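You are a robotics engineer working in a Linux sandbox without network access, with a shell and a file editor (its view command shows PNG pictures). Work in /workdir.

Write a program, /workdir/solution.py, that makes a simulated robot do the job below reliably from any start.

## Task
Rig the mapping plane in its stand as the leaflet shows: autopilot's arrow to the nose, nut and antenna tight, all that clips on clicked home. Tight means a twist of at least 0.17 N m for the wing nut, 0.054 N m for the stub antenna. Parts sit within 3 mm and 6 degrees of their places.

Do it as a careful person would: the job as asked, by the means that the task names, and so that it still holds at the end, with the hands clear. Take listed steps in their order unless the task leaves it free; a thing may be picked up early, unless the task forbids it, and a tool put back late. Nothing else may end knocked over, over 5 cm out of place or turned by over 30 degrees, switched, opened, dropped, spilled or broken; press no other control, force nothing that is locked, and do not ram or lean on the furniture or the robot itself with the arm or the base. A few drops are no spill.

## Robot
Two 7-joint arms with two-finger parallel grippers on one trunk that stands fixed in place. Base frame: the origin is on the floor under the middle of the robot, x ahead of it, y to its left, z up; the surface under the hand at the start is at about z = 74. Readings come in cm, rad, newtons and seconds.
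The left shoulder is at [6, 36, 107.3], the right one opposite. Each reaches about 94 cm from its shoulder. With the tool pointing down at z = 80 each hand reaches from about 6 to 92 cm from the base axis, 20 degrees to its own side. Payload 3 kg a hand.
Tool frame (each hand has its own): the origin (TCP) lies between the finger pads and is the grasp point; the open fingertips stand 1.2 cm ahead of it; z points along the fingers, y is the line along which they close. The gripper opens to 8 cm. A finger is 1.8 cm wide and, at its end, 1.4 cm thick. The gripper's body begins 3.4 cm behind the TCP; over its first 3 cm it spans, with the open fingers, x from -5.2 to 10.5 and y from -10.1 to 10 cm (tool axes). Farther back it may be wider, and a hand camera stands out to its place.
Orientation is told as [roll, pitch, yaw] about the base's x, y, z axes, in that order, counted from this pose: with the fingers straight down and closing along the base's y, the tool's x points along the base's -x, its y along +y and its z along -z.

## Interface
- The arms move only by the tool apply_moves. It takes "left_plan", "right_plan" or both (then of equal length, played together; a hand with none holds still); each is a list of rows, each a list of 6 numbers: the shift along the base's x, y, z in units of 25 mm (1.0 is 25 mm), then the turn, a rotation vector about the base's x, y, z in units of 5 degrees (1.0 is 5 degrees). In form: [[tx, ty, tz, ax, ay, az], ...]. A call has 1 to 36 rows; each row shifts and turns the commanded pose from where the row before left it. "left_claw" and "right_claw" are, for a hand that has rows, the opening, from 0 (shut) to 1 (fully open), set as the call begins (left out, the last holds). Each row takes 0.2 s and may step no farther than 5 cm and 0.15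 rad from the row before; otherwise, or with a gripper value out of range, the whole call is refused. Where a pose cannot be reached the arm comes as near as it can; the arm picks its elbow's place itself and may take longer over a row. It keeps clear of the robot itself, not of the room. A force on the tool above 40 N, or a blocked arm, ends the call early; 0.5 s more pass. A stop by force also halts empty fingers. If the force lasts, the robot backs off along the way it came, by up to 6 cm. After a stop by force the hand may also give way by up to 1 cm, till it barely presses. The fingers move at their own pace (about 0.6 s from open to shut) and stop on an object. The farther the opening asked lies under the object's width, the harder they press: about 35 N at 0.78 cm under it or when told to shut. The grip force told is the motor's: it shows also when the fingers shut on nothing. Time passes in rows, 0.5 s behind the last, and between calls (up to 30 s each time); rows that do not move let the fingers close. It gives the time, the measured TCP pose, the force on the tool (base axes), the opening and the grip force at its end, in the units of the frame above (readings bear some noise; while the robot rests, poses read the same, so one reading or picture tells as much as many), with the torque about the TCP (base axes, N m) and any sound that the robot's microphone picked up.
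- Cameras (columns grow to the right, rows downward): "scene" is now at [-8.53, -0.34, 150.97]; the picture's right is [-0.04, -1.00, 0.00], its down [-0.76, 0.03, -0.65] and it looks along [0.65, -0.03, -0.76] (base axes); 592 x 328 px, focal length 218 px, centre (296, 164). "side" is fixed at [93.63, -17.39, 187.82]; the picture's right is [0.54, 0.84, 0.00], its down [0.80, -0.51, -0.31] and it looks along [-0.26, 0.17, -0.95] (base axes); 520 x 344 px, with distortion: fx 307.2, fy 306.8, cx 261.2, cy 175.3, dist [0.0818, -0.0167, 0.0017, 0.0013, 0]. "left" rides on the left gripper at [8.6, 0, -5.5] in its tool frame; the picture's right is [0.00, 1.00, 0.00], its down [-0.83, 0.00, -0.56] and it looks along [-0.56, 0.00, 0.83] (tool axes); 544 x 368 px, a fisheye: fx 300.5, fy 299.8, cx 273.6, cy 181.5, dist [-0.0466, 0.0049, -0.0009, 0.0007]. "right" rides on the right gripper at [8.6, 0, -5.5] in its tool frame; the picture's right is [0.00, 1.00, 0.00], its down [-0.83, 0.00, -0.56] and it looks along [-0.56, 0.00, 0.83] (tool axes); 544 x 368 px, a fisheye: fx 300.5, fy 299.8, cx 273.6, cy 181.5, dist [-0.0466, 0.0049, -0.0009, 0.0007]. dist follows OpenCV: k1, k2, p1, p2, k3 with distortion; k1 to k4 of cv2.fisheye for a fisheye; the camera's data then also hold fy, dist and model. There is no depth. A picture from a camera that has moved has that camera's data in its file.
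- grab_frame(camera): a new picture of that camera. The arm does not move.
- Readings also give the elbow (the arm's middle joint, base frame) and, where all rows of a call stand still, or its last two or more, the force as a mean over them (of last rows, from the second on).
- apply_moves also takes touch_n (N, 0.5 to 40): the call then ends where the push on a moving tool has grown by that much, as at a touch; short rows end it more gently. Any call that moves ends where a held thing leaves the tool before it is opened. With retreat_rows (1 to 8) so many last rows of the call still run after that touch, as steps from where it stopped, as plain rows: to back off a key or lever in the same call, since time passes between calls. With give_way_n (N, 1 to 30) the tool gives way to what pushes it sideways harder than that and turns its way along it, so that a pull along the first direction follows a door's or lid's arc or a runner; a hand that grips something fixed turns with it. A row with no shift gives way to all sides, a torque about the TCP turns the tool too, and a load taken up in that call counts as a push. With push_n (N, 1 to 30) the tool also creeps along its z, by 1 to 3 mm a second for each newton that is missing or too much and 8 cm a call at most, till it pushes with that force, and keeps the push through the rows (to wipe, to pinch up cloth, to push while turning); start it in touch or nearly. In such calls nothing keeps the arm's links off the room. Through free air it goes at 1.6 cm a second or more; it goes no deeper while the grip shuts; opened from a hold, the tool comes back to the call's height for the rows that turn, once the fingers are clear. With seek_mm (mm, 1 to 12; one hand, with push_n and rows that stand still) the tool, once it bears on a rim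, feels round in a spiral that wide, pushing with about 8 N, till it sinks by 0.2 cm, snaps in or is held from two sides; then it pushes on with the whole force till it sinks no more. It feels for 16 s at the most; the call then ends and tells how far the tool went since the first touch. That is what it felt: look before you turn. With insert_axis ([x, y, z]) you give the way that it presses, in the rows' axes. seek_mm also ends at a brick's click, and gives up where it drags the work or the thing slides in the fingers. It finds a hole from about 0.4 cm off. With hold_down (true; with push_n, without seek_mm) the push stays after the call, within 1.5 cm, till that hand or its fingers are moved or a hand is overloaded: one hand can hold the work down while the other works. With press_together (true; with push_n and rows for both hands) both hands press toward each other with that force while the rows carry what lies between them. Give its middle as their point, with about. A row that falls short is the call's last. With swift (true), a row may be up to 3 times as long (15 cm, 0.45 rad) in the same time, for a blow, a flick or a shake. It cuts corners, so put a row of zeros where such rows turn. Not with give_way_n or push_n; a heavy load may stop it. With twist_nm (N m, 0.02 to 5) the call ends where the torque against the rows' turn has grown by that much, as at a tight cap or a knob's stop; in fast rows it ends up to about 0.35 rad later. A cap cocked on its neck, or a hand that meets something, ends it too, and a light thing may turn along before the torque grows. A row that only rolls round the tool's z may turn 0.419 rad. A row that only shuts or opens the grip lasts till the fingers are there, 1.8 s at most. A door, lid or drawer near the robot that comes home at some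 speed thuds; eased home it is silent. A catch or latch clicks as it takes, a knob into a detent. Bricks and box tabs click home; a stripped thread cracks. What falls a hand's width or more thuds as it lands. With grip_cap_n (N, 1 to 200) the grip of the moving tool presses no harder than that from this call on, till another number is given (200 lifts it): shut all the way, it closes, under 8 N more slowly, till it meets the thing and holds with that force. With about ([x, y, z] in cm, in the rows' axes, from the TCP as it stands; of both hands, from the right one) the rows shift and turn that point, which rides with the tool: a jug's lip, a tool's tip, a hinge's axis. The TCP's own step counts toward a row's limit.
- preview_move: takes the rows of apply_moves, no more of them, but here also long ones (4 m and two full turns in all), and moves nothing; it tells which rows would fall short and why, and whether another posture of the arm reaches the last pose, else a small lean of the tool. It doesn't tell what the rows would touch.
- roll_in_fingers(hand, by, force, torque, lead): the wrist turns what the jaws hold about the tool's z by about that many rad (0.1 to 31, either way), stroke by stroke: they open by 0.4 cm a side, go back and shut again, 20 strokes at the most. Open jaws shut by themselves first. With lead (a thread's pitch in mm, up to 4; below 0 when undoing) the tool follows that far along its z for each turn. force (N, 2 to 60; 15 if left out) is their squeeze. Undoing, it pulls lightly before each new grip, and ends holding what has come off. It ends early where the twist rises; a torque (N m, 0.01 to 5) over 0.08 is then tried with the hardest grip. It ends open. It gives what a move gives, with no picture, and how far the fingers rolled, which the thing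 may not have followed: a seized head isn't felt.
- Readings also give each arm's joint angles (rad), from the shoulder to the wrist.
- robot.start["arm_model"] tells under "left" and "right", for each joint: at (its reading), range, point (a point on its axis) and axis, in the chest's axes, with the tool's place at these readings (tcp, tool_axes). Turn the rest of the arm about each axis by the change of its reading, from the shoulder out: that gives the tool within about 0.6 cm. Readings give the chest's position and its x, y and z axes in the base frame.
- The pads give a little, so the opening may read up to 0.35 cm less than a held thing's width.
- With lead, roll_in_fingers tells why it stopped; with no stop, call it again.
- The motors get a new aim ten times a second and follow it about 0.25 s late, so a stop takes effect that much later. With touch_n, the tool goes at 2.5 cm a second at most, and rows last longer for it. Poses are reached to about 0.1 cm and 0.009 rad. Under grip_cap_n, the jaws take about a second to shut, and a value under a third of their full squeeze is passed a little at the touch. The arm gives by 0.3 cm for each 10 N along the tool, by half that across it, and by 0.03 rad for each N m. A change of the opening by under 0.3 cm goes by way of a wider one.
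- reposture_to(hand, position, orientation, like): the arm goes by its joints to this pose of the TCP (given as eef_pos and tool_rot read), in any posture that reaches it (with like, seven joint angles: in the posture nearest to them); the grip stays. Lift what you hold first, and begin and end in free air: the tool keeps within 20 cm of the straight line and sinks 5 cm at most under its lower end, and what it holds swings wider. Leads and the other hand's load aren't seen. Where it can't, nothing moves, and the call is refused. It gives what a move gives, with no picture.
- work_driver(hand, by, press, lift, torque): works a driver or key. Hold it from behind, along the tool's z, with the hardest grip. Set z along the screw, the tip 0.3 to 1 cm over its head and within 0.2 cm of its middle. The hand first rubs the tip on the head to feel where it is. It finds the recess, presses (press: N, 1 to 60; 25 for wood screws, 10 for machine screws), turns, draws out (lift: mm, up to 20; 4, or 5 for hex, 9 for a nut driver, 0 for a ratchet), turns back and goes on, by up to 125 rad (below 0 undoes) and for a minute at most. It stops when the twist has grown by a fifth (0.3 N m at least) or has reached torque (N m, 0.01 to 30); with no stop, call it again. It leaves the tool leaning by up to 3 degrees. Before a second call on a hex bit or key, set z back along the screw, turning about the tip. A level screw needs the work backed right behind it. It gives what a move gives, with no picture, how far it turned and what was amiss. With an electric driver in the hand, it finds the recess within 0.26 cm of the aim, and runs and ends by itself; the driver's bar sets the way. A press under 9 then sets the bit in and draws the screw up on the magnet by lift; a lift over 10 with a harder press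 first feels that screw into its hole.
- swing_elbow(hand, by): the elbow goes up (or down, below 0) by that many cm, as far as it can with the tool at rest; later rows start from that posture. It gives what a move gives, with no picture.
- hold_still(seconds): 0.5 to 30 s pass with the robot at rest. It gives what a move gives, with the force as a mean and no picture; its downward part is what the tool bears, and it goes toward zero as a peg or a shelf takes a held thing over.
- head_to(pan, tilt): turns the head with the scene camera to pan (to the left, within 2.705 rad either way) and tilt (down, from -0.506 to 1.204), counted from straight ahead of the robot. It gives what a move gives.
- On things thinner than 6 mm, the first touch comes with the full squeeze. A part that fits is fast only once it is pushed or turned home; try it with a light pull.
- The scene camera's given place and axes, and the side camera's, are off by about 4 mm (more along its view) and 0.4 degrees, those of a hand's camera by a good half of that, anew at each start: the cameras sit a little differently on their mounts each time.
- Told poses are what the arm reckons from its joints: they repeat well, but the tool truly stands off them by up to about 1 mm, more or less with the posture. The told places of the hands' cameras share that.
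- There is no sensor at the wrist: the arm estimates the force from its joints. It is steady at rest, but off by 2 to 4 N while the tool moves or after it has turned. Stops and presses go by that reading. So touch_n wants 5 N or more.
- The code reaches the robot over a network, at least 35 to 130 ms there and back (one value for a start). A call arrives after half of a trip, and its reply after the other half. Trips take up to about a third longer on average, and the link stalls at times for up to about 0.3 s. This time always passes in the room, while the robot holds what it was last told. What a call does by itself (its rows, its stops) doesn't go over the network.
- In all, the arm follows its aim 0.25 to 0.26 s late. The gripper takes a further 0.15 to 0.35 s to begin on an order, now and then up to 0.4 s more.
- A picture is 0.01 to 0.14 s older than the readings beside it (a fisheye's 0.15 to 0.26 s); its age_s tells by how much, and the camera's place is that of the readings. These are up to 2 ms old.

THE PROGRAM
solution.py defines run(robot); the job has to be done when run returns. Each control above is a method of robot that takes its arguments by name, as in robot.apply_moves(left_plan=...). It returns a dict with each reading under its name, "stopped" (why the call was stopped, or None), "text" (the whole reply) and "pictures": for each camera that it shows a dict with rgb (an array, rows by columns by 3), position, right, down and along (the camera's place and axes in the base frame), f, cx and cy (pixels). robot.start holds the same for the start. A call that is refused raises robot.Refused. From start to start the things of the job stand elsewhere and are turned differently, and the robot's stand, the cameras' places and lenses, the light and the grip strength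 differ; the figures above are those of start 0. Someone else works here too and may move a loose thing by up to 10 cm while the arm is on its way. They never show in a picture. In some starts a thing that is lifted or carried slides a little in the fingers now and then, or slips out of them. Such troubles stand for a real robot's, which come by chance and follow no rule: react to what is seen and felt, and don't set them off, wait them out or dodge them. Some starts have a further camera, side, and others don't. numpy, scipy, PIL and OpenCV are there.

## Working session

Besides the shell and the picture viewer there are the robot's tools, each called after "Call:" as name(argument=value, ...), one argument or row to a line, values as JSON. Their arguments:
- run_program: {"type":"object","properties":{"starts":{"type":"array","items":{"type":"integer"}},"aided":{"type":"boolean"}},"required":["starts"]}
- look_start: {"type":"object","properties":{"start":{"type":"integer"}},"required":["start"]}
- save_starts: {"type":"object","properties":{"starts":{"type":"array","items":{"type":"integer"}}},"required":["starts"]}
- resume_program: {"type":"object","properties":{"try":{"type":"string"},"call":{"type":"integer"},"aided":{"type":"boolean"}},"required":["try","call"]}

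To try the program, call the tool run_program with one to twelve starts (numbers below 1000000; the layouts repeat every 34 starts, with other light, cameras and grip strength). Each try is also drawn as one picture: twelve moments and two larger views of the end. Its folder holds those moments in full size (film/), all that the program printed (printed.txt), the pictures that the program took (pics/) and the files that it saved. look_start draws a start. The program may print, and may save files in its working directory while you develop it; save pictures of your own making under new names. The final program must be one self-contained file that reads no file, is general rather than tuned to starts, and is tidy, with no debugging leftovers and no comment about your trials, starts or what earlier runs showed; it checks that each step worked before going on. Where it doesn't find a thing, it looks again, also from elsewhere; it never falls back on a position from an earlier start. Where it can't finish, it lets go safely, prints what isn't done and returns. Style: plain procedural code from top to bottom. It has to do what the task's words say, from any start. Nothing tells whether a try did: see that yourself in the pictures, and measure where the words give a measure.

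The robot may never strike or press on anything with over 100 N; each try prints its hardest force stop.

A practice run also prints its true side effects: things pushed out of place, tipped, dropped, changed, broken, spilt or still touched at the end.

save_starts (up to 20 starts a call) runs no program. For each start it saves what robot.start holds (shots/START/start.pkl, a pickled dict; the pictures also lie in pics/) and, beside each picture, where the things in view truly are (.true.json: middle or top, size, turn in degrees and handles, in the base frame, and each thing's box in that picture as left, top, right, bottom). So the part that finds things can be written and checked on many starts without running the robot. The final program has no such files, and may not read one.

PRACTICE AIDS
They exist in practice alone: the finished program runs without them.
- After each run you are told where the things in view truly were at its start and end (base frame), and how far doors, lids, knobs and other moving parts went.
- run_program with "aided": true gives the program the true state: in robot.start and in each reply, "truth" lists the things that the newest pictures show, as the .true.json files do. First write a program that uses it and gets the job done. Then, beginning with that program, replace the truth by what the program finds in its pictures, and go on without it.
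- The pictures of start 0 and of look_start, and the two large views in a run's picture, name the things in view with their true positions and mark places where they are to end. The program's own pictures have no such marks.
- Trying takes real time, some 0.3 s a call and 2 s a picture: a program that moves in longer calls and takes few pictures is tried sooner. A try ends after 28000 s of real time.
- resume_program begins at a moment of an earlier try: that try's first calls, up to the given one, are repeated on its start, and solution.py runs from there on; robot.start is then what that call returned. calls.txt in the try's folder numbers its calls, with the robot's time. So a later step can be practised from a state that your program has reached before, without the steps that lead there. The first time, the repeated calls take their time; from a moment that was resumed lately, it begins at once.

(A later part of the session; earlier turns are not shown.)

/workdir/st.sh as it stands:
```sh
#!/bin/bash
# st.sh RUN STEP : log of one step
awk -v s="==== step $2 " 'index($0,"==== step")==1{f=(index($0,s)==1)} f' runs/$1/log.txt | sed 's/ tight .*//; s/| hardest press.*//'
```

Call:
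run_program(
  starts=[54,120,70,97,5,6,8,9,10,11,12,13],
)

```text
start 54: the program ran to its end; ended at 1359 s after 631 calls; force stops 0; side effects: none; picture: runs/020_start54/film.png
truly, at the start (base frame, cm): plane battery middle [58.6, 4.8, 75.7], turned 19.0 degrees; mapping camera middle [56.6, 20.6, 75.7], turned 23.0 degrees; autopilot middle [77.9, 20.0, 75.6], turned 47.0 degrees; red-banded wing middle [63.0, -53.6, 75.1], turned 160.0 degrees; wing servo middle [64.2, -19.5, 75.4], turned -37.0 degrees; green-banded wing middle [57.1, 45.4, 76.2], turned -114.0 degrees; wing servo middle [50.8, 2.7, 75.4], turned 100.0 degrees; wing clamp middle [87.6, 15.7, 74.4], turned -21.0 degrees; tailplane middle [91.0, -37.5, 74.4], turned -91.0 degrees; bay hatch middle [86.0, 34.0, 75.6], turned -42.0 degrees; gps puck middle [48.6, 9.8, 74.7], turned -46.0 degrees; wing nut middle [63.9, 12.6, 74.7], turned -120.0 degrees; tail fin middle [65.5, -35.0, 78.1], turned -30.0 degrees; stub antenna middle [88.2, -17.4, 77.0], turned 119.0 degrees; motor pod middle [53.5, -18.7, 75.7], turned -74.0 degrees; motor pod middle [52.1, -32.0, 75.7], turned -89.0 degrees
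truly, at the end (base frame, cm): plane battery middle [54.9, -4.9, 80.1], turned -90.0 degrees; mapping camera middle [59.6, -5.0, 80.1], turned -90.0 degrees; autopilot middle [63.2, -5.0, 80.0], turned -90.0 degrees; red-banded wing middle [70.5, -19.3, 83.7], turned -90.0 degrees; wing servo middle [69.9, -21.5, 85.3], turned 90.0 degrees; green-banded wing middle [70.6, 9.3, 83.7], turned -90.0 degrees; wing servo middle [70.1, 11.5, 85.3], turned 90.0 degrees; wing clamp middle [70.6, -5.0, 84.2], turned 90.0 degrees; tailplane middle [86.5, -5.1, 82.4], turned -91.0 degrees; bay hatch middle [58.6, -4.9, 81.9], turned -90.0 degrees; gps puck middle [58.6, -4.9, 83.4], turned -51.0 degrees; wing nut middle [70.6, -5.0, 85.3], turned -98.0 degrees; tail fin middle [86.8, -5.1, 86.9], turned -91.0 degrees; stub antenna middle [78.4, -5.0, 85.8], turned -164.0 degrees; motor pod middle [68.3, 4.2, 85.6], turned -90.0 degrees; motor pod middle [68.2, -14.2, 85.6], turned -90.0 degrees
The plane is rigged.

start 120: the program ran to its end; ended at 1320 s after 628 calls; force stops 0; side effects: none; picture: runs/020_start120/film.png
truly, at the start (base frame, cm): plane battery middle [77.4, 30.9, 75.7], turned -156.0 degrees; mapping camera middle [47.1, 18.1, 75.7], turned 55.0 degrees; autopilot middle [64.5, 31.7, 75.6], turned 25.0 degrees; red-banded wing middle [73.1, -46.6, 76.1], turned 13.0 degrees; wing servo middle [55.1, 8.4, 75.4], turned -88.0 degrees; green-banded wing middle [74.7, 44.7, 76.5], turned -171.0 degrees; wing servo middle [61.3, 25.1, 75.4], turned 3.0 degrees; wing clamp middle [61.3, 17.7, 74.4], turned -10.0 degrees; tailplane middle [88.7, -21.8, 74.4], turned -92.0 degrees; bay hatch middle [93.1, 24.7, 75.6], turned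 -74.0 degrees; gps puck middle [49.2, 27.1, 74.7], turned 160.0 degrees; wing nut middle [77.5, 13.0, 74.7], turned 127.0 degrees; tail fin middle [61.2, -16.2, 78.1], turned 179.0 degrees; stub antenna middle [66.4, -9.5, 77.0], turned 55.0 degrees; motor pod middle [52.2, -12.1, 75.7], turned 97.0 degrees; motor pod middle [60.0, -27.8, 75.7], turned -158.0 degrees
truly, at the end (base frame, cm): plane battery middle [54.7, 0.0, 80.1], turned 90.0 degrees; mapping camera middle [59.5, 0.0, 80.1], turned 90.0 degrees; autopilot middle [63.2, 0.0, 80.0], turned -90.0 degrees; red-banded wing middle [70.6, -14.3, 83.7], turned -89.0 degrees; wing servo middle [70.0, -16.5, 85.3], turned -89.0 degrees; green-banded wing middle [70.7, 14.2, 83.7], turned -91.0 degrees; wing servo middle [70.1, 16.5, 85.3], turned 89.0 degrees; wing clamp middle [70.5, 0.0, 84.2], turned -91.0 degrees; tailplane middle [86.5, -0.1, 82.4], turned -90.0 degrees; bay hatch middle [58.5, 0.0, 81.9], turned -90.0 degrees; gps puck middle [58.5, 0.0, 83.4], turned 123.0 degrees; wing nut middle [70.5, 0.0, 85.3], turned 31.0 degrees; tail fin middle [86.7, -0.1, 86.9], turned -91.0 degrees; stub antenna middle [78.3, 0.0, 85.8], turned 113.0 degrees; motor pod middle [68.2, 9.2, 85.6], turned -91.0 degrees; motor pod middle [68.2, -9.2, 85.6], turned -89.0 degrees
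The plane is rigged.

start 70: the program ran to its end; ended at 1803 s after 820 calls; force stops 0; side effects: none; picture: runs/020_start70/film.png
truly, at the start (base frame, cm): plane battery middle [57.9, 14.0, 75.7], turned 76.0 degrees; mapping camera middle [54.5, 6.6, 75.7], turned 131.0 degrees; autopilot middle [42.3, 29.2, 75.6], turned -15.0 degrees; red-banded wing middle [53.1, -49.4, 76.3], turned 17.0 degrees; wing servo middle [70.8, -11.8, 75.4], turned 129.0 degrees; green-banded wing middle [82.2, 34.0, 76.2], turned 168.0 degrees; wing servo middle [57.8, 44.1, 75.4], turned -16.0 degrees; wing clamp middle [84.5, 14.0, 74.4], turned 0.0 degrees; tailplane middle [83.7, -40.3, 74.4], turned 81.0 degrees; bay hatch middle [70.9, 11.9, 75.6], turned -176.0 degrees; gps puck middle [57.3, 25.3, 74.7], turned 139.0 degrees; wing nut middle [77.6, 32.7, 74.8], turned 50.0 degrees; tail fin middle [84.7, -11.4, 78.1], turned 89.0 degrees; stub antenna middle [62.4, -24.1, 77.0], turned 135.0 degrees; motor pod middle [49.9, -16.6, 75.7], turned 11.0 degrees; motor pod middle [48.2, -31.5, 75.7], turned -90.0 degrees
truly, at the end (base frame, cm): plane battery middle [49.7, -5.0, 80.1], turned 90.0 degrees; mapping camera middle [54.5, -5.0, 80.1], turned 90.0 degrees; autopilot middle [58.1, -5.0, 80.0], turned -90.0 degrees; red-banded wing middle [65.4, -19.3, 83.7], turned -90.0 degrees; wing servo middle [64.8, -21.5, 85.3], turned 90.0 degrees; green-banded wing middle [65.4, 9.2, 83.7], turned -90.0 degrees; wing servo middle [64.8, 11.4, 85.3], turned -90.0 degrees; wing clamp middle [65.4, -5.0, 84.2], turned 90.0 degrees; tailplane middle [81.4, -5.1, 82.4], turned -90.0 degrees; bay hatch middle [53.4, -5.0, 81.9], turned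 90.0 degrees; gps puck middle [53.4, -5.0, 83.4], turned 131.0 degrees; wing nut middle [65.4, -5.0, 85.3], turned -7.0 degrees; tail fin middle [52.8, 2.3, 76.7], turned -170.0 degrees; stub antenna middle [62.0, -60.1, 77.0], turned 104.0 degrees; motor pod middle [63.1, 4.2, 85.6], turned -90.0 degrees; motor pod middle [63.1, -14.2, 85.6], turned -90.0 degrees
Stopped: there is no way to get at the fin. Not done: fin, antenna

start 97: the program ran to its end; ended at 1180 s after 537 calls; force stops 0; side effects: none; picture: runs/020_start97/film.png
truly, at the start (base frame, cm): plane battery middle [55.5, 4.8, 75.7], turned 178.0 degrees; mapping camera middle [41.5, 14.1, 75.7], turned -38.0 degrees; autopilot middle [45.6, 20.7, 75.6], turned 23.0 degrees; red-banded wing middle [79.0, -45.2, 75.8], turned -99.0 degrees; wing servo middle [65.8, 20.9, 75.4], turned -38.0 degrees; green-banded wing middle [53.2, 44.4, 76.5], turned -142.0 degrees; wing servo middle [71.0, 36.6, 75.4], turned 143.0 degrees; wing clamp middle [77.5, 9.1, 74.4], turned -22.0 degrees; tailplane middle [84.2, -35.2, 74.4], turned -134.0 degrees; bay hatch middle [82.5, 33.8, 75.6], turned 25.0 degrees; gps puck middle [49.9, 7.0, 74.7], turned 37.0 degrees; tail fin middle [60.3, -37.4, 78.1], turned -140.0 degrees; stub antenna middle [51.5, -24.9, 77.0], turned -103.0 degrees; motor pod middle [42.9, -15.4, 75.7], turned 164.0 degrees; motor pod middle [38.4, -28.8, 75.7], turned -178.0 degrees; winglet middle [75.7, -12.2, 76.7], turned -73.0 degrees
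truly, at the end (base frame, cm): plane battery middle [44.7, -5.0, 80.1], turned -90.0 degrees; mapping camera middle [49.5, -5.0, 80.1], turned -90.0 degrees; autopilot middle [53.1, -4.9, 80.0], turned -90.0 degrees; red-banded wing middle [60.5, -19.2, 83.7], turned -90.0 degrees; wing servo middle [59.9, -21.4, 85.3], turned -89.0 degrees; green-banded wing middle [60.4, 9.3, 83.7], turned -90.0 degrees; wing servo middle [59.8, 11.5, 85.3], turned 90.0 degrees; wing clamp middle [60.4, -4.9, 84.2], turned -90.0 degrees; tailplane middle [76.4, -4.9, 82.4], turned -90.0 degrees; bay hatch middle [48.4, -4.9, 81.9], turned -90.0 degrees; gps puck middle [48.4, -4.9, 83.4], turned 4.0 degrees; wing nut middle [60.4, -5.0, 85.3], turned 43.0 degrees; tail fin middle [76.7, -5.0, 86.9], turned -90.0 degrees; stub antenna middle [68.2, -5.0, 85.8], turned -174.0 degrees; motor pod middle [58.1, 4.2, 85.6], turned -90.0 degrees; motor pod middle [58.1, -14.2, 85.6], turned -89.0 degrees
The plane is rigged.

start 5: the program ran to its end; ended at 1260 s after 579 calls; force stops 0; side effects: none; picture: runs/020_start5/film.png
truly, at the start (base frame, cm): plane battery middle [39.9, 30.3, 75.7], turned -53.0 degrees; mapping camera middle [34.0, 14.8, 75.7], turned -151.0 degrees; autopilot middle [36.4, 23.0, 75.6], turned 178.0 degrees; red-banded wing middle [45.1, -38.6, 76.0], turned -17.0 degrees; wing servo middle [54.9, 17.2, 75.4], turned 11.0 degrees; green-banded wing middle [42.2, 58.8, 76.0], turned -46.0 degrees; wing servo middle [55.0, 26.6, 75.4], turned -94.0 degrees; wing clamp middle [64.3, 17.2, 74.4], turned -146.0 degrees; tailplane middle [65.6, -29.8, 74.4], turned 81.0 degrees; bay hatch middle [64.8, 43.5, 75.6], turned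 -99.0 degrees; gps puck middle [42.4, 16.3, 74.7], turned -137.0 degrees; wing nut middle [42.5, 40.1, 74.7], turned 26.0 degrees; tail fin middle [81.0, -19.0, 78.1], turned -152.0 degrees; stub antenna middle [61.3, -3.0, 77.0], turned 8.0 degrees; motor pod middle [30.1, -8.2, 75.7], turned -116.0 degrees; motor pod middle [45.1, -17.6, 75.7], turned 131.0 degrees
truly, at the end (base frame, cm): plane battery middle [34.8, 5.1, 80.1], turned -90.0 degrees; mapping camera middle [39.6, 5.0, 80.1], turned 90.0 degrees; autopilot middle [43.2, 5.1, 80.0], turned -90.0 degrees; red-banded wing middle [50.5, -9.3, 83.7], turned -90.0 degrees; wing servo middle [49.9, -11.5, 85.3], turned -90.0 degrees; green-banded wing middle [50.5, 19.2, 83.7], turned -90.0 degrees; wing servo middle [50.0, 21.4, 85.3], turned -90.0 degrees; wing clamp middle [50.4, 5.0, 84.2], turned -90.0 degrees; tailplane middle [66.5, 4.9, 82.4], turned -90.0 degrees; bay hatch middle [38.5, 5.0, 81.9], turned -90.0 degrees; gps puck middle [38.5, 5.0, 83.4], turned -175.0 degrees; wing nut middle [50.5, 5.0, 85.3], turned -74.0 degrees; tail fin middle [66.7, 4.9, 86.9], turned -90.0 degrees; stub antenna middle [58.3, 5.0, 85.8], turned -4.0 degrees; motor pod middle [48.2, 14.2, 85.6], turned -90.0 degrees; motor pod middle [48.1, -4.2, 85.6], turned -90.0 degrees
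The plane is rigged.

start 6: the program ran to its end; ended at 1088 s after 487 calls; force stops 0; side effects: none; picture: runs/020_start6/film.png
truly, at the start (base frame, cm): plane battery middle [40.8, 10.3, 75.7], turned -35.0 degrees; mapping camera middle [80.8, 19.4, 75.7], turned -132.0 degrees; autopilot middle [49.1, 15.2, 75.6], turned -160.0 degrees; red-banded wing middle [52.0, -53.0, 76.5], turned 124.0 degrees; wing servo middle [63.8, 18.8, 75.4], turned 144.0 degrees; green-banded wing middle [45.5, 42.5, 76.4], turned 91.0 degrees; wing servo middle [35.0, 27.4, 75.4], turned -140.0 degrees; wing clamp middle [71.3, 13.8, 74.4], turned -147.0 degrees; tailplane middle [78.6, -40.3, 74.4], turned 122.0 degrees; bay hatch middle [75.5, 32.7, 75.6], turned 63.0 degrees; gps puck middle [41.9, 24.5, 74.7], turned -68.0 degrees; wing nut middle [72.9, 45.9, 74.7], turned -65.0 degrees; tail fin middle [48.2, -8.8, 78.1], turned -47.0 degrees; stub antenna middle [71.9, -11.2, 77.0], turned -71.0 degrees; motor pod middle [38.9, -13.2, 75.7], turned 0.0 degrees; motor pod middle [45.4, -25.2, 75.7], turned -85.0 degrees
truly, at the end (base frame, cm): plane battery middle [44.8, 0.1, 80.1], turned -90.0 degrees; mapping camera middle [49.6, 0.0, 80.1], turned -90.0 degrees; autopilot middle [53.2, 0.0, 80.0], turned -90.0 degrees; red-banded wing middle [60.4, -14.2, 83.7], turned -90.0 degrees; wing servo middle [59.8, -16.5, 85.3], turned -90.0 degrees; green-banded wing middle [60.7, 14.3, 83.7], turned -91.0 degrees; wing servo middle [60.1, 16.5, 85.3], turned -91.0 degrees; wing clamp middle [60.5, 0.0, 84.2], turned -90.0 degrees; tailplane middle [76.5, -0.1, 82.4], turned -90.0 degrees; bay hatch middle [48.5, 0.0, 81.9], turned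 90.0 degrees; gps puck middle [48.5, 0.0, 83.4], turned -117.0 degrees; wing nut middle [60.5, 0.0, 85.3], turned -124.0 degrees; tail fin middle [76.7, 0.0, 86.9], turned -90.0 degrees; stub antenna middle [68.3, 0.0, 85.8], turned -82.0 degrees; motor pod middle [58.3, 9.2, 85.6], turned -91.0 degrees; motor pod middle [58.1, -9.2, 85.6], turned -90.0 degrees
The plane is rigged.

start 8: the program ran to its end; ended at 1244 s after 583 calls; force stops 0; side effects: none; picture: runs/020_start8/film.png
truly, at the start (base frame, cm): plane battery middle [48.8, 23.1, 75.7], turned -88.0 degrees; mapping camera middle [47.0, 3.4, 75.7], turned 128.0 degrees; autopilot middle [51.6, 11.0, 75.6], turned 53.0 degrees; red-banded wing middle [48.9, -52.4, 76.1], turned 28.0 degrees; wing servo middle [46.8, 13.4, 75.4], turned 59.0 degrees; green-banded wing middle [64.4, 41.6, 76.2], turned -36.0 degrees; wing servo middle [54.0, 4.2, 75.4], turned -56.0 degrees; wing clamp middle [74.6, 19.2, 74.4], turned -149.0 degrees; tailplane middle [72.5, -37.5, 74.4], turned -75.0 degrees; bay hatch middle [75.3, 8.7, 75.6], turned -103.0 degrees; gps puck middle [39.5, 30.0, 74.7], turned -12.0 degrees; wing nut middle [66.8, 17.9, 74.7], turned -81.0 degrees; tail fin middle [66.2, -15.0, 78.1], turned 138.0 degrees; stub antenna middle [52.6, -32.4, 77.0], turned 95.0 degrees; motor pod middle [41.1, -18.2, 75.7], turned 109.0 degrees; motor pod middle [54.9, -22.0, 75.7], turned 87.0 degrees
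truly, at the end (base frame, cm): plane battery middle [44.8, -5.0, 80.1], turned -90.0 degrees; mapping camera middle [49.6, -5.0, 80.1], turned 90.0 degrees; autopilot middle [53.1, -4.9, 80.0], turned -90.0 degrees; red-banded wing middle [60.6, -19.2, 83.7], turned -89.0 degrees; wing servo middle [60.0, 11.5, 85.3], turned 90.0 degrees; green-banded wing middle [60.6, 9.3, 83.7], turned -91.0 degrees; wing servo middle [60.0, -21.5, 85.3], turned -89.0 degrees; wing clamp middle [60.5, -5.0, 84.2], turned -90.0 degrees; tailplane middle [76.5, -5.0, 82.4], turned -90.0 degrees; bay hatch middle [48.5, -4.9, 81.9], turned -90.0 degrees; gps puck middle [48.5, -4.9, 83.4], turned 17.0 degrees; wing nut middle [60.5, -5.0, 85.3], turned -149.0 degrees; tail fin middle [76.7, -5.0, 86.9], turned -90.0 degrees; motor pod middle [58.2, 4.2, 85.6], turned -90.0 degrees; motor pod middle [58.2, -14.2, 85.6], turned -90.0 degrees; winglet middle [60.5, -31.6, 86.7], turned -89.0 degrees
The plane is rigged.

start 9: the program ran to its end; ended at 1284 s after 591 calls; force stops 0; side effects: none; picture: runs/020_start9/film.png
truly, at the start (base frame, cm): plane battery middle [60.8, 32.0, 75.7], turned 158.0 degrees; mapping camera middle [46.4, 21.6, 75.7], turned -112.0 degrees; autopilot middle [38.6, 29.4, 75.6], turned 165.0 degrees; red-banded wing middle [46.9, -38.7, 76.1], turned -85.0 degrees; wing servo middle [45.7, -2.6, 75.4], turned 145.0 degrees; green-banded wing middle [50.2, 49.5, 75.6], turned 87.0 degrees; wing servo middle [74.7, 26.9, 75.4], turned -93.0 degrees; wing clamp middle [62.6, 21.6, 74.4], turned -113.0 degrees; tailplane middle [84.7, -20.1, 74.4], turned 176.0 degrees; bay hatch middle [68.8, 46.1, 75.6], turned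 -172.0 degrees; gps puck middle [35.6, 17.9, 74.7], turned 5.0 degrees; wing nut middle [64.3, -0.7, 74.7], turned 27.0 degrees; tail fin middle [64.3, -22.2, 78.1], turned -82.0 degrees; stub antenna middle [46.5, -8.4, 77.0], turned 110.0 degrees; motor pod middle [32.6, -2.7, 75.7], turned 164.0 degrees; motor pod middle [40.3, -17.1, 75.7], turned -99.0 degrees
truly, at the end (base frame, cm): plane battery middle [39.9, 10.1, 80.1], turned 90.0 degrees; mapping camera middle [44.7, 10.0, 80.1], turned -90.0 degrees; autopilot middle [48.3, 10.0, 80.0], turned -90.0 degrees; red-banded wing middle [55.5, -4.3, 83.7], turned -90.0 degrees; wing servo middle [54.9, -6.5, 85.3], turned 90.0 degrees; green-banded wing middle [55.5, 24.2, 83.7], turned -90.0 degrees; wing servo middle [54.9, 26.5, 85.3], turned -90.0 degrees; wing clamp middle [55.5, 10.0, 84.2], turned -90.0 degrees; tailplane middle [71.6, 10.0, 82.4], turned -90.0 degrees; bay hatch middle [43.6, 10.0, 81.9], turned 90.0 degrees; gps puck middle [43.6, 10.0, 83.4], turned -11.0 degrees; wing nut middle [55.6, 10.0, 85.3], turned 43.0 degrees; tail fin middle [71.8, 9.9, 86.9], turned -91.0 degrees; stub antenna middle [63.4, 10.0, 85.8], turned -136.0 degrees; motor pod middle [53.2, 19.2, 85.6], turned -90.0 degrees; motor pod middle [53.2, 0.8, 85.6], turned -91.0 degrees
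The plane is rigged.

start 10: the program ran to its end; ended at 1181 s after 559 calls; force stops 1, the hardest at 40 N; side effects: none; picture: runs/020_start10/film.png
truly, at the start (base frame, cm): plane battery middle [42.8, 21.4, 75.7], turned 10.0 degrees; mapping camera middle [40.2, 30.2, 75.7], turned 63.0 degrees; autopilot middle [33.0, 35.2, 75.6], turned 15.0 degrees; red-banded wing middle [56.5, -40.3, 76.6], turned -6.0 degrees; wing servo middle [28.0, 21.2, 75.4], turned -46.0 degrees; green-banded wing middle [54.4, 54.3, 76.4], turned -165.0 degrees; wing servo middle [70.6, 35.4, 75.4], turned -174.0 degrees; wing clamp middle [58.3, 29.7, 74.4], turned 153.0 degrees; tailplane middle [75.7, -26.9, 74.4], turned -159.0 degrees; bay hatch middle [60.5, 17.3, 75.6], turned -92.0 degrees; gps puck middle [37.9, 12.2, 74.7], turned -126.0 degrees; wing nut middle [68.9, 26.7, 74.7], turned -31.0 degrees; tail fin middle [53.9, -26.5, 78.1], turned -159.0 degrees; stub antenna middle [63.7, -4.3, 77.0], turned -134.0 degrees; motor pod middle [41.8, -8.1, 75.7], turned 117.0 degrees; motor pod middle [41.4, -24.8, 75.7], turned -148.0 degrees
truly, at the end (base frame, cm): plane battery middle [34.8, 5.0, 80.1], turned 90.0 degrees; mapping camera middle [39.6, 5.0, 80.1], turned 90.0 degrees; autopilot middle [43.2, 5.0, 80.0], turned -90.0 degrees; red-banded wing middle [50.5, -9.2, 83.7], turned -90.0 degrees; wing servo middle [49.9, -11.5, 85.3], turned 90.0 degrees; green-banded wing middle [50.5, 19.3, 83.7], turned -90.0 degrees; wing servo middle [49.9, 21.5, 85.3], turned 90.0 degrees; wing clamp middle [50.5, 5.0, 84.2], turned 90.0 degrees; tailplane middle [66.5, 5.0, 82.4], turned -90.0 degrees; bay hatch middle [38.5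, 5.0, 81.9], turned -90.0 degrees; gps puck middle [38.5, 5.0, 83.4], turned -125.0 degrees; wing nut middle [50.5, 5.0, 85.3], turned -71.0 degrees; tail fin middle [66.8, 5.0, 86.9], turned -90.0 degrees; stub antenna middle [58.3, 5.0, 85.8], turned -102.0 degrees; motor pod middle [48.2, 14.2, 85.6], turned -90.0 degrees; motor pod middle [48.1, -4.2, 85.6], turned -90.0 degrees
The plane is rigged.

start 11: the program ran to its end; ended at 1297 s after 621 calls; force stops 0; side effects: none; picture: runs/020_start11/film.png
truly, at the start (base frame, cm): plane battery middle [49.0, 11.7, 75.7], turned -6.0 degrees; mapping camera middle [68.5, 5.6, 75.7], turned 116.0 degrees; autopilot middle [70.4, 22.4, 75.6], turned 170.0 degrees; red-banded wing middle [51.0, -49.5, 76.2], turned -8.0 degrees; wing servo middle [54.1, 20.2, 75.4], turned -159.0 degrees; green-banded wing middle [72.4, 36.9, 76.1], turned -11.0 degrees; wing servo middle [44.7, 26.8, 75.4], turned 156.0 degrees; wing clamp middle [71.3, -13.7, 74.4], turned -95.0 degrees; tailplane middle [80.0, -22.6, 74.4], turned -94.0 degrees; bay hatch middle [77.4, 19.1, 75.6], turned -2.0 degrees; gps puck middle [58.5, 47.6, 74.7], turned 68.0 degrees; wing nut middle [74.7, 5.7, 74.7], turned 82.0 degrees; tail fin middle [85.1, -43.4, 78.1], turned -21.0 degrees; stub antenna middle [63.6, -17.1, 77.0], turned -111.0 degrees; motor pod middle [40.8, -22.3, 75.7], turned -122.0 degrees; motor pod middle [56.4, -28.7, 75.7], turned 160.0 degrees
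truly, at the end (base frame, cm): plane battery middle [44.7, -4.9, 80.1], turned 90.0 degrees; mapping camera middle [49.5, -5.0, 80.1], turned 90.0 degrees; autopilot middle [53.1, -5.0, 80.0], turned -90.0 degrees; red-banded wing middle [60.5, -19.2, 83.7], turned -90.0 degrees; wing servo middle [59.9, -21.4, 85.3], turned 90.0 degrees; green-banded wing middle [60.4, 9.3, 83.7], turned -90.0 degrees; wing servo middle [59.8, 11.5, 85.3], turned 90.0 degrees; wing clamp middle [60.5, -5.0, 84.2], turned -90.0 degrees; tailplane middle [76.5, -4.9, 82.4], turned -90.0 degrees; bay hatch middle [48.4, -4.9, 81.9], turned -90.0 degrees; gps puck middle [48.4, -4.9, 83.4], turned 0.0 degrees; wing nut middle [60.4, -5.0, 85.3], turned -20.0 degrees; tail fin middle [76.7, -5.0, 86.9], turned -90.0 degrees; stub antenna middle [68.2, -5.0, 85.8], turned -67.0 degrees; motor pod middle [58.1, 4.2, 85.6], turned -91.0 degrees; motor pod middle [58.1, -14.2, 85.6], turned -90.0 degrees
The plane is rigged.

start 12: the program ran to its end; ended at 1258 s after 579 calls; force stops 0; side effects: none; picture: runs/020_start12/film.png
truly, at the start (base frame, cm): plane battery middle [55.0, 14.2, 75.7], turned 60.0 degrees; mapping camera middle [45.8, 19.5, 75.7], turned 65.0 degrees; autopilot middle [52.4, 20.9, 75.6], turned 177.0 degrees; red-banded wing middle [53.3, -45.6, 75.4], turned 113.0 degrees; wing servo middle [44.0, 14.2, 75.4], turned 168.0 degrees; green-banded wing middle [56.4, 55.9, 76.2], turned -48.0 degrees; wing servo middle [74.1, 20.3, 75.4], turned -82.0 degrees; wing clamp middle [83.5, 29.5, 74.4], turned -35.0 degrees; tailplane middle [75.5, -36.1, 74.4], turned 110.0 degrees; bay hatch middle [70.1, 32.1, 75.6], turned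 -29.0 degrees; gps puck middle [42.3, 31.9, 74.7], turned -164.0 degrees; wing nut middle [77.2, 48.4, 74.7], turned 119.0 degrees; tail fin middle [72.9, -5.6, 78.1], turned 81.0 degrees; stub antenna middle [75.6, -10.0, 77.0], turned -164.0 degrees; motor pod middle [53.9, -8.6, 75.7], turned 4.0 degrees; motor pod middle [44.1, -22.6, 75.7], turned 36.0 degrees
truly, at the end (base frame, cm): plane battery middle [44.9, 5.1, 80.1], turned -90.0 degrees; mapping camera middle [49.6, 5.0, 80.1], turned 89.0 degrees; autopilot middle [53.3, 5.1, 80.0], turned -90.0 degrees; red-banded wing middle [60.5, -9.2, 83.7], turned -90.0 degrees; wing servo middle [59.9, -11.5, 85.3], turned 90.0 degrees; green-banded wing middle [60.5, 19.3, 83.7], turned -90.0 degrees; wing servo middle [59.9, 21.5, 85.3], turned -90.0 degrees; wing clamp middle [60.6, 5.0, 84.2], turned 90.0 degrees; tailplane middle [76.5, 5.0, 82.4], turned -91.0 degrees; bay hatch middle [48.6, 5.1, 81.9], turned -90.0 degrees; gps puck middle [48.6, 5.1, 83.4], turned 177.0 degrees; wing nut middle [60.6, 5.0, 85.3], turned 72.0 degrees; tail fin middle [76.8, 5.0, 86.9], turned -90.0 degrees; stub antenna middle [68.4, 5.0, 85.8], turned -143.0 degrees; motor pod middle [58.2, 14.2, 85.6], turned -90.0 degrees; motor pod middle [58.2, -4.2, 85.6], turned -89.0 degrees
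The plane is rigged.

start 13: the program ran to its end; ended at 1038 s after 480 calls; force stops 0; side effects: none; picture: runs/020_start13/film.png
truly, at the start (base frame, cm): plane battery middle [40.5, 15.6, 75.7], turned 110.0 degrees; mapping camera middle [65.1, 23.0, 75.7], turned -109.0 degrees; autopilot middle [40.8, 33.2, 75.6], turned -13.0 degrees; red-banded wing middle [60.9, -48.8, 76.1], turned 83.0 degrees; wing servo middle [45.7, 21.7, 75.4], turned 161.0 degrees; green-banded wing middle [67.9, 46.2, 76.2], turned -70.0 degrees; wing servo middle [43.1, 46.6, 75.4], turned -169.0 degrees; wing clamp middle [54.8, 11.8, 74.4], turned -173.0 degrees; tailplane middle [80.1, -28.4, 74.4], turned -87.0 degrees; bay hatch middle [78.6, 12.6, 75.6], turned -2.0 degrees; gps puck middle [69.6, 13.8, 74.7], turned -25.0 degrees; wing nut middle [84.7, 27.1, 74.7], turned -102.0 degrees; tail fin middle [70.3, -27.6, 78.1], turned 45.0 degrees; stub antenna middle [55.7, -7.9, 77.0], turned -55.0 degrees; motor pod middle [43.4, -16.5, 75.7], turned 142.0 degrees; motor pod middle [41.3, -30.4, 75.7], turned 180.0 degrees
truly, at the end (base frame, cm): plane battery middle [44.8, 0.1, 80.1], turned 90.0 degrees; mapping camera middle [49.5, 0.1, 80.1], turned -90.0 degrees; autopilot middle [53.2, 0.1, 80.0], turned -90.0 degrees; red-banded wing middle [60.6, -14.2, 83.7], turned -90.0 degrees; wing servo middle [60.0, -16.5, 85.3], turned 90.0 degrees; green-banded wing middle [60.6, 14.3, 83.7], turned -90.0 degrees; wing servo middle [60.0, 16.6, 85.3], turned 90.0 degrees; wing clamp middle [60.5, 0.1, 84.2], turned 90.0 degrees; tailplane middle [76.5, 0.0, 82.4], turned -90.0 degrees; bay hatch middle [48.5, 0.1, 81.9], turned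 -90.0 degrees; gps puck middle [48.5, 0.1, 83.4], turned -97.0 degrees; wing nut middle [60.5, 0.0, 85.3], turned -135.0 degrees; tail fin middle [76.7, 0.0, 86.9], turned -90.0 degrees; stub antenna middle [68.3, 0.0, 85.8], turned -37.0 degrees; motor pod middle [58.2, 9.3, 85.6], turned -90.0 degrees; motor pod middle [58.2, -9.2, 85.6], turned -90.0 degrees
The plane is rigged.
```

```bash
cd /workdir; python sm.py 020 200; ./st.sh 020_start70 16 | cut -c1-220 | head -90
```

```text
5 (5) 2:slid(autopilot) 3:ex(servo 0.74) 5:ex(winglet 0.75) 5:T[green wing slipped out] 5:ex(green wing) 8:heard: thud row 14 ( 8:T[stopped in row 14 (left hand): held thing left tool] 8:ex(nut 0.93) cpu 51
6 (6) 3:seek 3:slid(hatch) 3:seek 5:slid(clamp) 6:slid(red wing) 10:slid(servo) cpu 35 real 1757
8 (8) 8:slid(winglet) 8:ex(winglet 0.68) 11:T[pod is not where it was] 11:ex(pod 0.77) cpu 48 real 1892
9 (9) 0:heard: thud 0:T[stopped in row 2 (left hand): held thing left tool] 0:ex(battery 0.94) 1:ex(camera 1.11) 5:heard: thud row 11 ( 5:T[stopped in row 11 (left hand): held thing left tool] 5:ex(clamp 0.
10 (10) 3:T[stopped in row 6 (left hand): force on tool passed its limit at 40 N (readings are from after stop)] 3:ex(hatch 1.11) 3:seek 7:heard: thud row 11 ( 7:T[stopped in row 11 (left hand): held thing le
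11 (11) 0:T[stopped in row 7 (right hand): held thing left tool] 0:ex(battery 1.07) 1:seek 1:slid(camera) 3:T[pod is not where it was] 3:ex(pod 0.79) 3:seek 5:slid(servo) 6:T[stopped in row 9 (right hand): he
12 (12) 0:slid(battery) 0:ex(battery 1.07) 0:heard: thud row 14 ( 0:T[stopped in row 14 (right hand): held thing left tool] 0:ex(battery 1.13) 0:T[stopped in row 8 (left hand): held thing left tool] 0:ex(batt
13 (13) cpu 42 real 1669
54 (20) 5:slid(green wing) 6:T[fin slipped out] 6:ex(fin 0.70) 8:heard: thud row 7 (r 8:T[stopped in row 7 (right hand): held thing left tool] 8:ex(nut 0.94) 9:slid(servo) 9:seek 15:seek 16:ex(fin 0.72) cpu 7
70 (2) 2:slid(autopilot) 3:T[stopped in row 3 (left hand): held thing left tool] 3:ex(hatch 1.10) 3:T[hatch is not where it was] 3:ex(hatch 1.10) 6:ex(nut 0.88) 6:heard: thud row 21 ( 6:T[stopped in row 21 (
97 (29) 0:ex(battery 1.06) 3:slid(winglet) 3:ex(winglet 0.70) 6:ex(nut 0.96) 14:seek 15:T[there is no way to get at tailplane] 15:ex(tailplane 0.81) cpu 46 real 1879
120 (18) 8:seek 13:slid(winglet) 13:seek 13:seek 13:seek 13:seek 13:T[winglet does not go in] 15:seek cpu 62 real 2157
==== step 16 fin call 581 cpu 68 real 1735
TROUBLE there is no way to get at the fin
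  #582 1168s r 2 grip_cap_n=200 claw=0.8 [81.35 -6.36 90.89] F [1.2 0.2 0.4] w 6.38 G0
  #583 1169s r 2 [81.33 -6.35 92.85] F [0.8 0.4 0.7] w 6.38 G0
  #584 1177s r 36 claw=1.0 [53.14 2.10 95.27] F [-0.8 -6.9 -1.7] w 8.00 G0
  #585 1178s r 2 [53.13 2.12 95.27] F [-0.9 -7.0 -1.2] w 8.00 G0
joints off [-0.47 0.04 0.50 0.01 -0.21 0.01 0.14]
  #586 1179s r reposture_to [53.30 2.30 95.44] F [-2.4 -6.8 -2.5] w 8.00 G0
  view 168
  #588 1187s r 34 claw=1.0 [51.76 4.36 93.33] F [0.9 -2.1 -0.3] w 8.00 G0
  view 169
  #590 1192s r 20 claw=1.0 [51.65 0.55 93.35] F [-1.9 -5.4 -2.0] w 8.00 G0
  view 170
looked for fin 0 (0.74 0.56 0.04) [57.09 -7.77 73.97]
  #592 1198s r 20 claw=1.0 [59.47 -7.78 90.20] F [-1.2 -7.9 -1.3] w 8.00 G0
  view 171
  #594 1205s r 34 claw=1.0 [61.23 -3.87 90.17] F [1.9 -1.2 -0.8] w 8.00 G0
joints off [0.55 0.10 -0.61 -0.02 0.42 0.05 -0.26]
  #595 1207s r reposture_to [61.29 -3.98 90.27] F [1.2 -1.6 -0.3] w 8.00 G0
  view 172
  #597 1210s r 12 claw=1.0 [54.35 -7.60 90.26] F [-0.6 -4.2 -2.0] w 8.00 G0
  view 173
  #599 1214s r 16 claw=1.0 [56.80 -10.23 90.31] F [-3.6 -6.0 -1.0] w 8.00 G0
  view 174
examined fin 0.19 [57.23 -7.33 78.63] up [-0.11 -0.03 0.99] ((0.16 1) (0.13 1) (0.10 87) (0.02 114) (0.01 0) (0.01 0) (0.01 87) (0.00 94) (0.00 95) (-0.00 114) (-0.00 95) (-0.00 95))
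looked for fin 0.80 (0.60 0.44 0.19) [52.10 6.35 76.51]
  #601 1227s r 16 claw=1.0 [55.24 2.28 89.06] F [-1.4 -7.4 -3.6] w 8.00 G0
joints off [-0.53 0.08 0.57 -0.01 -0.39 0.04 0.26]
  #602 1229s r reposture_to [55.26 2.23 89.12] F [-3.3 -7.1 -2.8] w 8.00 G0
  view 175
  #604 1236s r 34 claw=1.0 [57.09 6.13 89.17] F [0.7 -0.2 -1.8] w 8.00 G0
joints off [0.55 0.11 -0.63 -0.02 0.49 0.08 -0.29]
  #605 1238s r reposture_to [57.12 6.11 89.12] F [1.3 -1.3 -0.4] w 8.00 G0
  view 176
  #607 1241s r 12 claw=1.0 [50.25 2.49 89.11] F [-0.7 -3.0 -2.9] w 8.00 G0
  view 177
  #609 1245s r 16 claw=1.0 [52.60 -0.10 89.20] F [-2.2 -5.5 -1.7] w 8.00 G0
  view 178
examined fin 0.57 [52.75 2.40 76.79] up [-0.99 0.01 0.12] ((0.57 83) (0.23 113) (0.20 87) (0.17 114) (0.15 1) (0.14 0) (0.07 95) (0.05 95) (0.05 95) (0.04 95) (0.03 95) (0.02 0))
TROUBLE there is no way to get at the fin
  #611 1249s r 2 grip_cap_n=200 claw=1.0 [52.60 -0.14 89.16] F [-2.1 -5.3 -2.4] w 8.00 G0
  #612 1250s r 2 [52.66 -0.16 91.06] F [-2.6 -6.0 -3.1] w 8.00 G0
  #613 1254s r 16 claw=1.0 [53.22 2.25 95.43] F [-3.8 -8.0 -3.0] w 8.00 G0
joints off [-0.59 0.07 0.63 -0.01 -0.29 0.03 0.19]
  #614 1256s r reposture_to [53.24 2.31 95.46] F [-2.9 -8.5 -2.4] w 8.00 G0
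  view 179
  #616 1264s r 34 claw=1.0 [51.80 4.38 93.32] F [0.4 0.0 -1.7] w 8.00 G0
  view 180
  #618 1268s r 20 claw=1.0 [51.58 0.51 93.31] F [-1.7 -3.8 -1.0] w 8.00 G0
  view 181
looked for fin 0 (0.67 0.53 0.37) [57.26 -7.81 73.98]
  #620 1274s r 20 claw=1.0 [59.63 -7.99 90.21] F [-2.1 -7.8 -1.8] w 8.00 G0
  view 182
  #622 1282s r 34 claw=1.0 [61.40 -4.00 90.08] F [0.1 -1.3 -1.1] w 8.00 G0
joints off [0.55 0.10 -0.61 -0.02 0.42 0.05 -0.27]
  #623 1283s r reposture_to [61.41 -4.09 90.32] F [1.0 0.1 -1.4] w 8.00 G0
  view 183
  #625 1286s r 12 claw=1.0 [54.53 -7.62 90.32] F [0.2 -3.3 0.0] w 8.00 G0
  view 184
  #627 1290s r 16 claw=1.0 [56.93 -10.25 90.30] F [-0.9 -7.1 -2.3] w 8.00 G0
  view 185
examined fin 0.22 [57.81 -7.31 78.53] up [0.02 0.05 1.00] ((0.17 2) (0.12 0) (0.12 87) (0.07 114) (0.05 87) (0.02 0) (0.02 114) (0.01 0) (0.01 94) (0.01 95) (0.00 95) (0.00 95))
looked for fin 0.80 (0.59 0.34 0.18) [52.10 6.33 76.52]
  #629 1302s r 16 claw=1.0 [55.28 2.27 89.20] F [-1.4 -6.4 -2.7] w 8.00 G0
joints off [-0.53 0.08 0.57 -0.02 -0.39 0.05 0.25]
  #630 1304s r reposture_to [55.29 2.25 89.20] F [-2.3 -8.2 -2.4] w 8.00 G0
  view 186
  #632 1311s r 34 claw=1.0 [57.12 6.08 89.14] F [1.1 -2.2 0.1] w 8.00 G0
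joints off [0.55 0.11 -0.63 -0.02 0.48 0.07 -0.29]
  #633 1313s r reposture_to [57.17 6.07 89.13] F [1.0 -3.5 -0.8] w 8.00 G0
  view 187
  #635 1316s r 12 claw=1.0 [50.19 2.44 89.11] F [-1.2 -2.7 -1.8] w 8.00 G0
  view 188
  #637 1320s r 12 claw=1.0 [56.92 -1.20 89.16] F [-1.1 -5.7 -1.2] w 8.00 G0
  view 189
examined fin 0.56 [52.77 2.41 76.71] up [-0.99 0.00 0.11] ((0.56 84) (0.27 112) (0.20 88) (0.17 114) (0.13 0) (0.13 0) (0.08 94) (0.05 95) (0.05 95) (0.03 95) (0.03 95) (0.02 0))
TROUBLE there is no way to get at the fin
  #639 1324s r 2 grip_cap_n=200 claw=1.0 [56.93 -1.24 89.13] F [-1.1 -5.7 -2.1] w 8.00 G0
  #640 1325s r 2 [56.92 -1.24 91.15] F [-1.0 -5.7 -1.6] w 8.00 G0
  #641 1329s r 19 claw=1.0 [53.33 2.24 95.47] F [-1.4 -7.4 -2.0] w 8.00 G0
joints off [-0.62 0.07 0.66 -0.01 -0.30 0.03 0.20]
  #642 1331s r reposture_to [53.34 2.31 95.45] F [-2.8 -8.6 -3.1] w 8.00 G0
  view 190
  #644 1339s r 34 claw=1.0 [51.80 4.38 93.33] F [1.0 -1.4 -1.7] w 8.00 G0
  view 191
  #646 1343s r 20 claw=1.0 [51.64 0.57 93.30] F [-1.6 -5.1 -1.9] w 8.00 G0
  view 192
looked for fin 0 (0.73 0.53 0.43) [57.13 -7.80 73.97]
  #648 1349s r 20 claw=1.0 [59.45 -7.94 90.16] F [-2.8 -8.0 -1.4] w 8.00 G0
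  view 193
```

View /workdir/runs/020_start70/film.png

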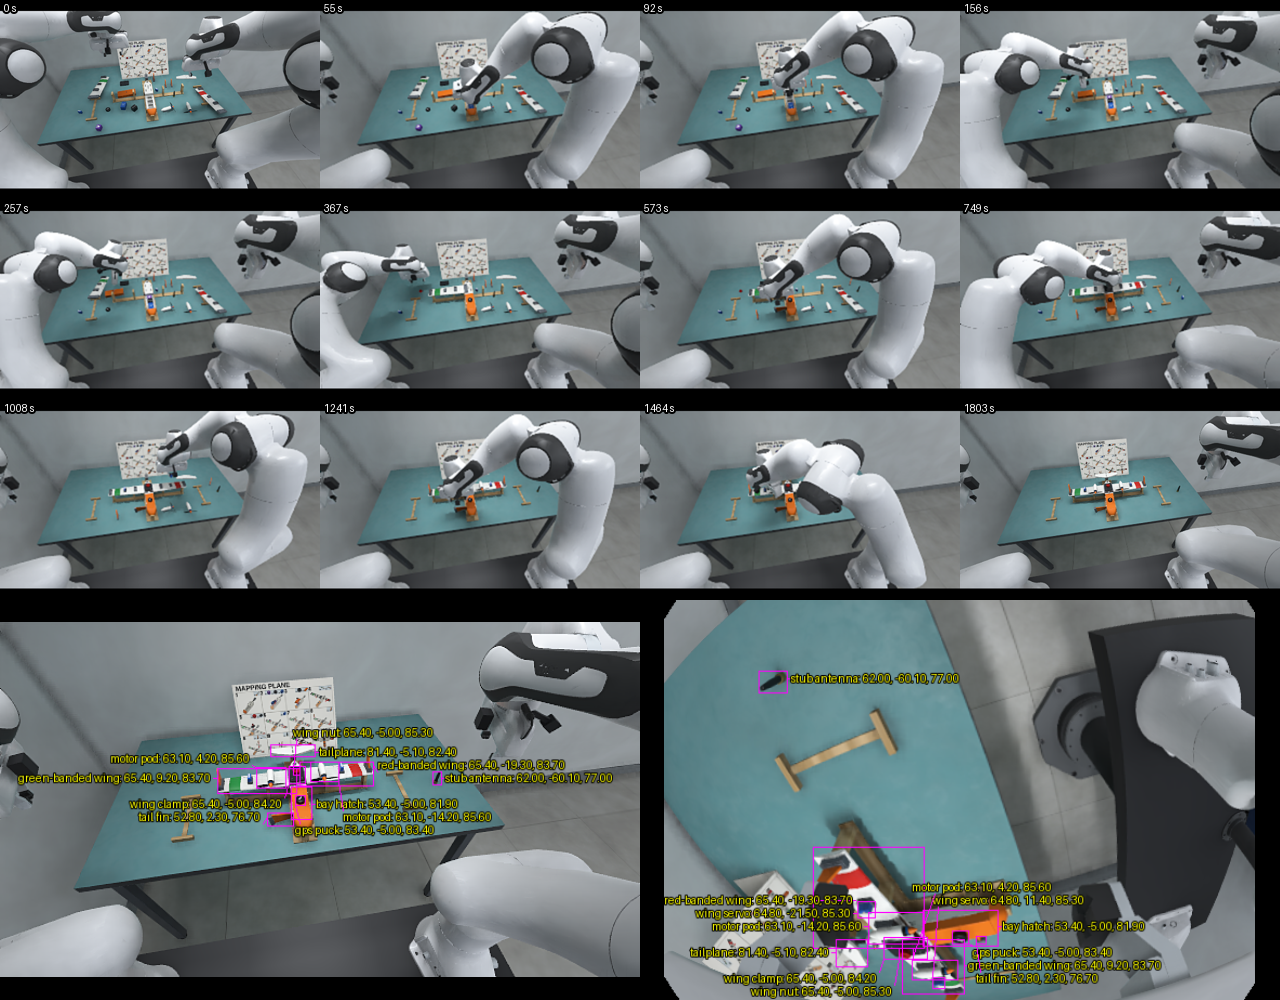

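```bash
cd /workdir && grep -n -E "fin|====|TROUBLE|heard" runs/020_start70/printed.txt | cut -c1-200 | head -60; cat near.py t4.py st.sh; ls runs/020_start70 | grep -v view | head -40 | tr '\n' ' '
```

```text
1:Stopped: there is no way to get at the fin. Not done: fin, antenna
"""near.py RUN x y z [first view]: the closest views that show a point"""
from dev import *
ims=[]
for a in sys.argv[1:]:
    name,x,y,z,first=a.split(','); P=np.array([float(x),float(y),float(z)]); V=runviews(name); c=[]
    for k in V:
        v=dict.__getitem__(V,k)
        if k>=int(first)%(max(V)+1):
            px=project(v,P[None])[0]
            if 50<px[0]<490 and 40<px[1]<250: c.append((length(P-v.pose[:3,3]),k,px))
    c.sort(key=lambda t:t[0]); print(name,[(round(d),k) for d,k,_ in c[:8]],max(V))
    for d,k,px in c[:3]:
        im=V[k].image; x0=int(np.clip(px[0]-80,0,384)); y0=int(np.clip(px[1]-60,0,248))
        ims.append(cv2.resize(gam(im[y0:y0+120,x0:x0+160],.8),None,fx=2,fy=2,interpolation=cv2.INTER_CUBIC))
stack(ims)
from sim import *
def at(name,pattern,nth=0):
    L=open(rundir(name)+'/log.txt').read(); m=list(re.finditer(pattern,L))[nth]
    step=int(re.findall(r'==== step (\d+)',L[:m.start()])[-1]); loadstate(name,step)
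    n=int(re.search(r'view (\d+)',L[m.start():])[1]); V=runviews(name)
    for t,(k,p) in zip(job.things,V[n].things): t.pose=p
    return V,n
if __name__=='__main__':
  for f in sorted(glob.glob('runs/017*')):
    name=f[5:]
    for i,m in enumerate(re.finditer(r'\nslide (\w+) \w+ (.*)',open(f+'/log.txt').read())):
        V,n=at(name,r'\nslide ',i); job.bad_spots=[]
        p=min((t for t in job.things if t.kind==m[1] and t.pose is not None),key=lambda t:length((middle_of(t)-V[n].tool[:3,3])[:2]))
        oth=poses_of(p); f1=lambda o:len(pick_options(p.kind,p.pose,o,moving_use(p.pose),4))
        print(name,m[1],m[2],middle_of(p).round(1),'opts',f1(oth),'blockers',[k for j,(k,_) in enumerate(oth) if not f1([oth[j]])])
#!/bin/bash
# st.sh RUN STEP : log of one step
awk -v s="==== step $2 " 'index($0,"==== step")==1{f=(index($0,s)==1)} f' runs/$1/log.txt | sed 's/ tight .*//; s/| hardest press.*//'
calls.txt film film.png log.txt pics printed.txt solution.py state00.pkl state01.pkl state02.pkl state03.pkl state04.pkl state05.pkl state06.pkl state07.pkl state08.pkl state09.pkl state10.pkl state11.pkl state12.pkl state13.pkl state14.pkl state15.pkl state16.pkl v001.png v002.png v003.png v004.png v005.png v006.png v007.png v008.png v009.png v010.png v011.png v012.png v013.png v014.png v015.png v016.png 
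```

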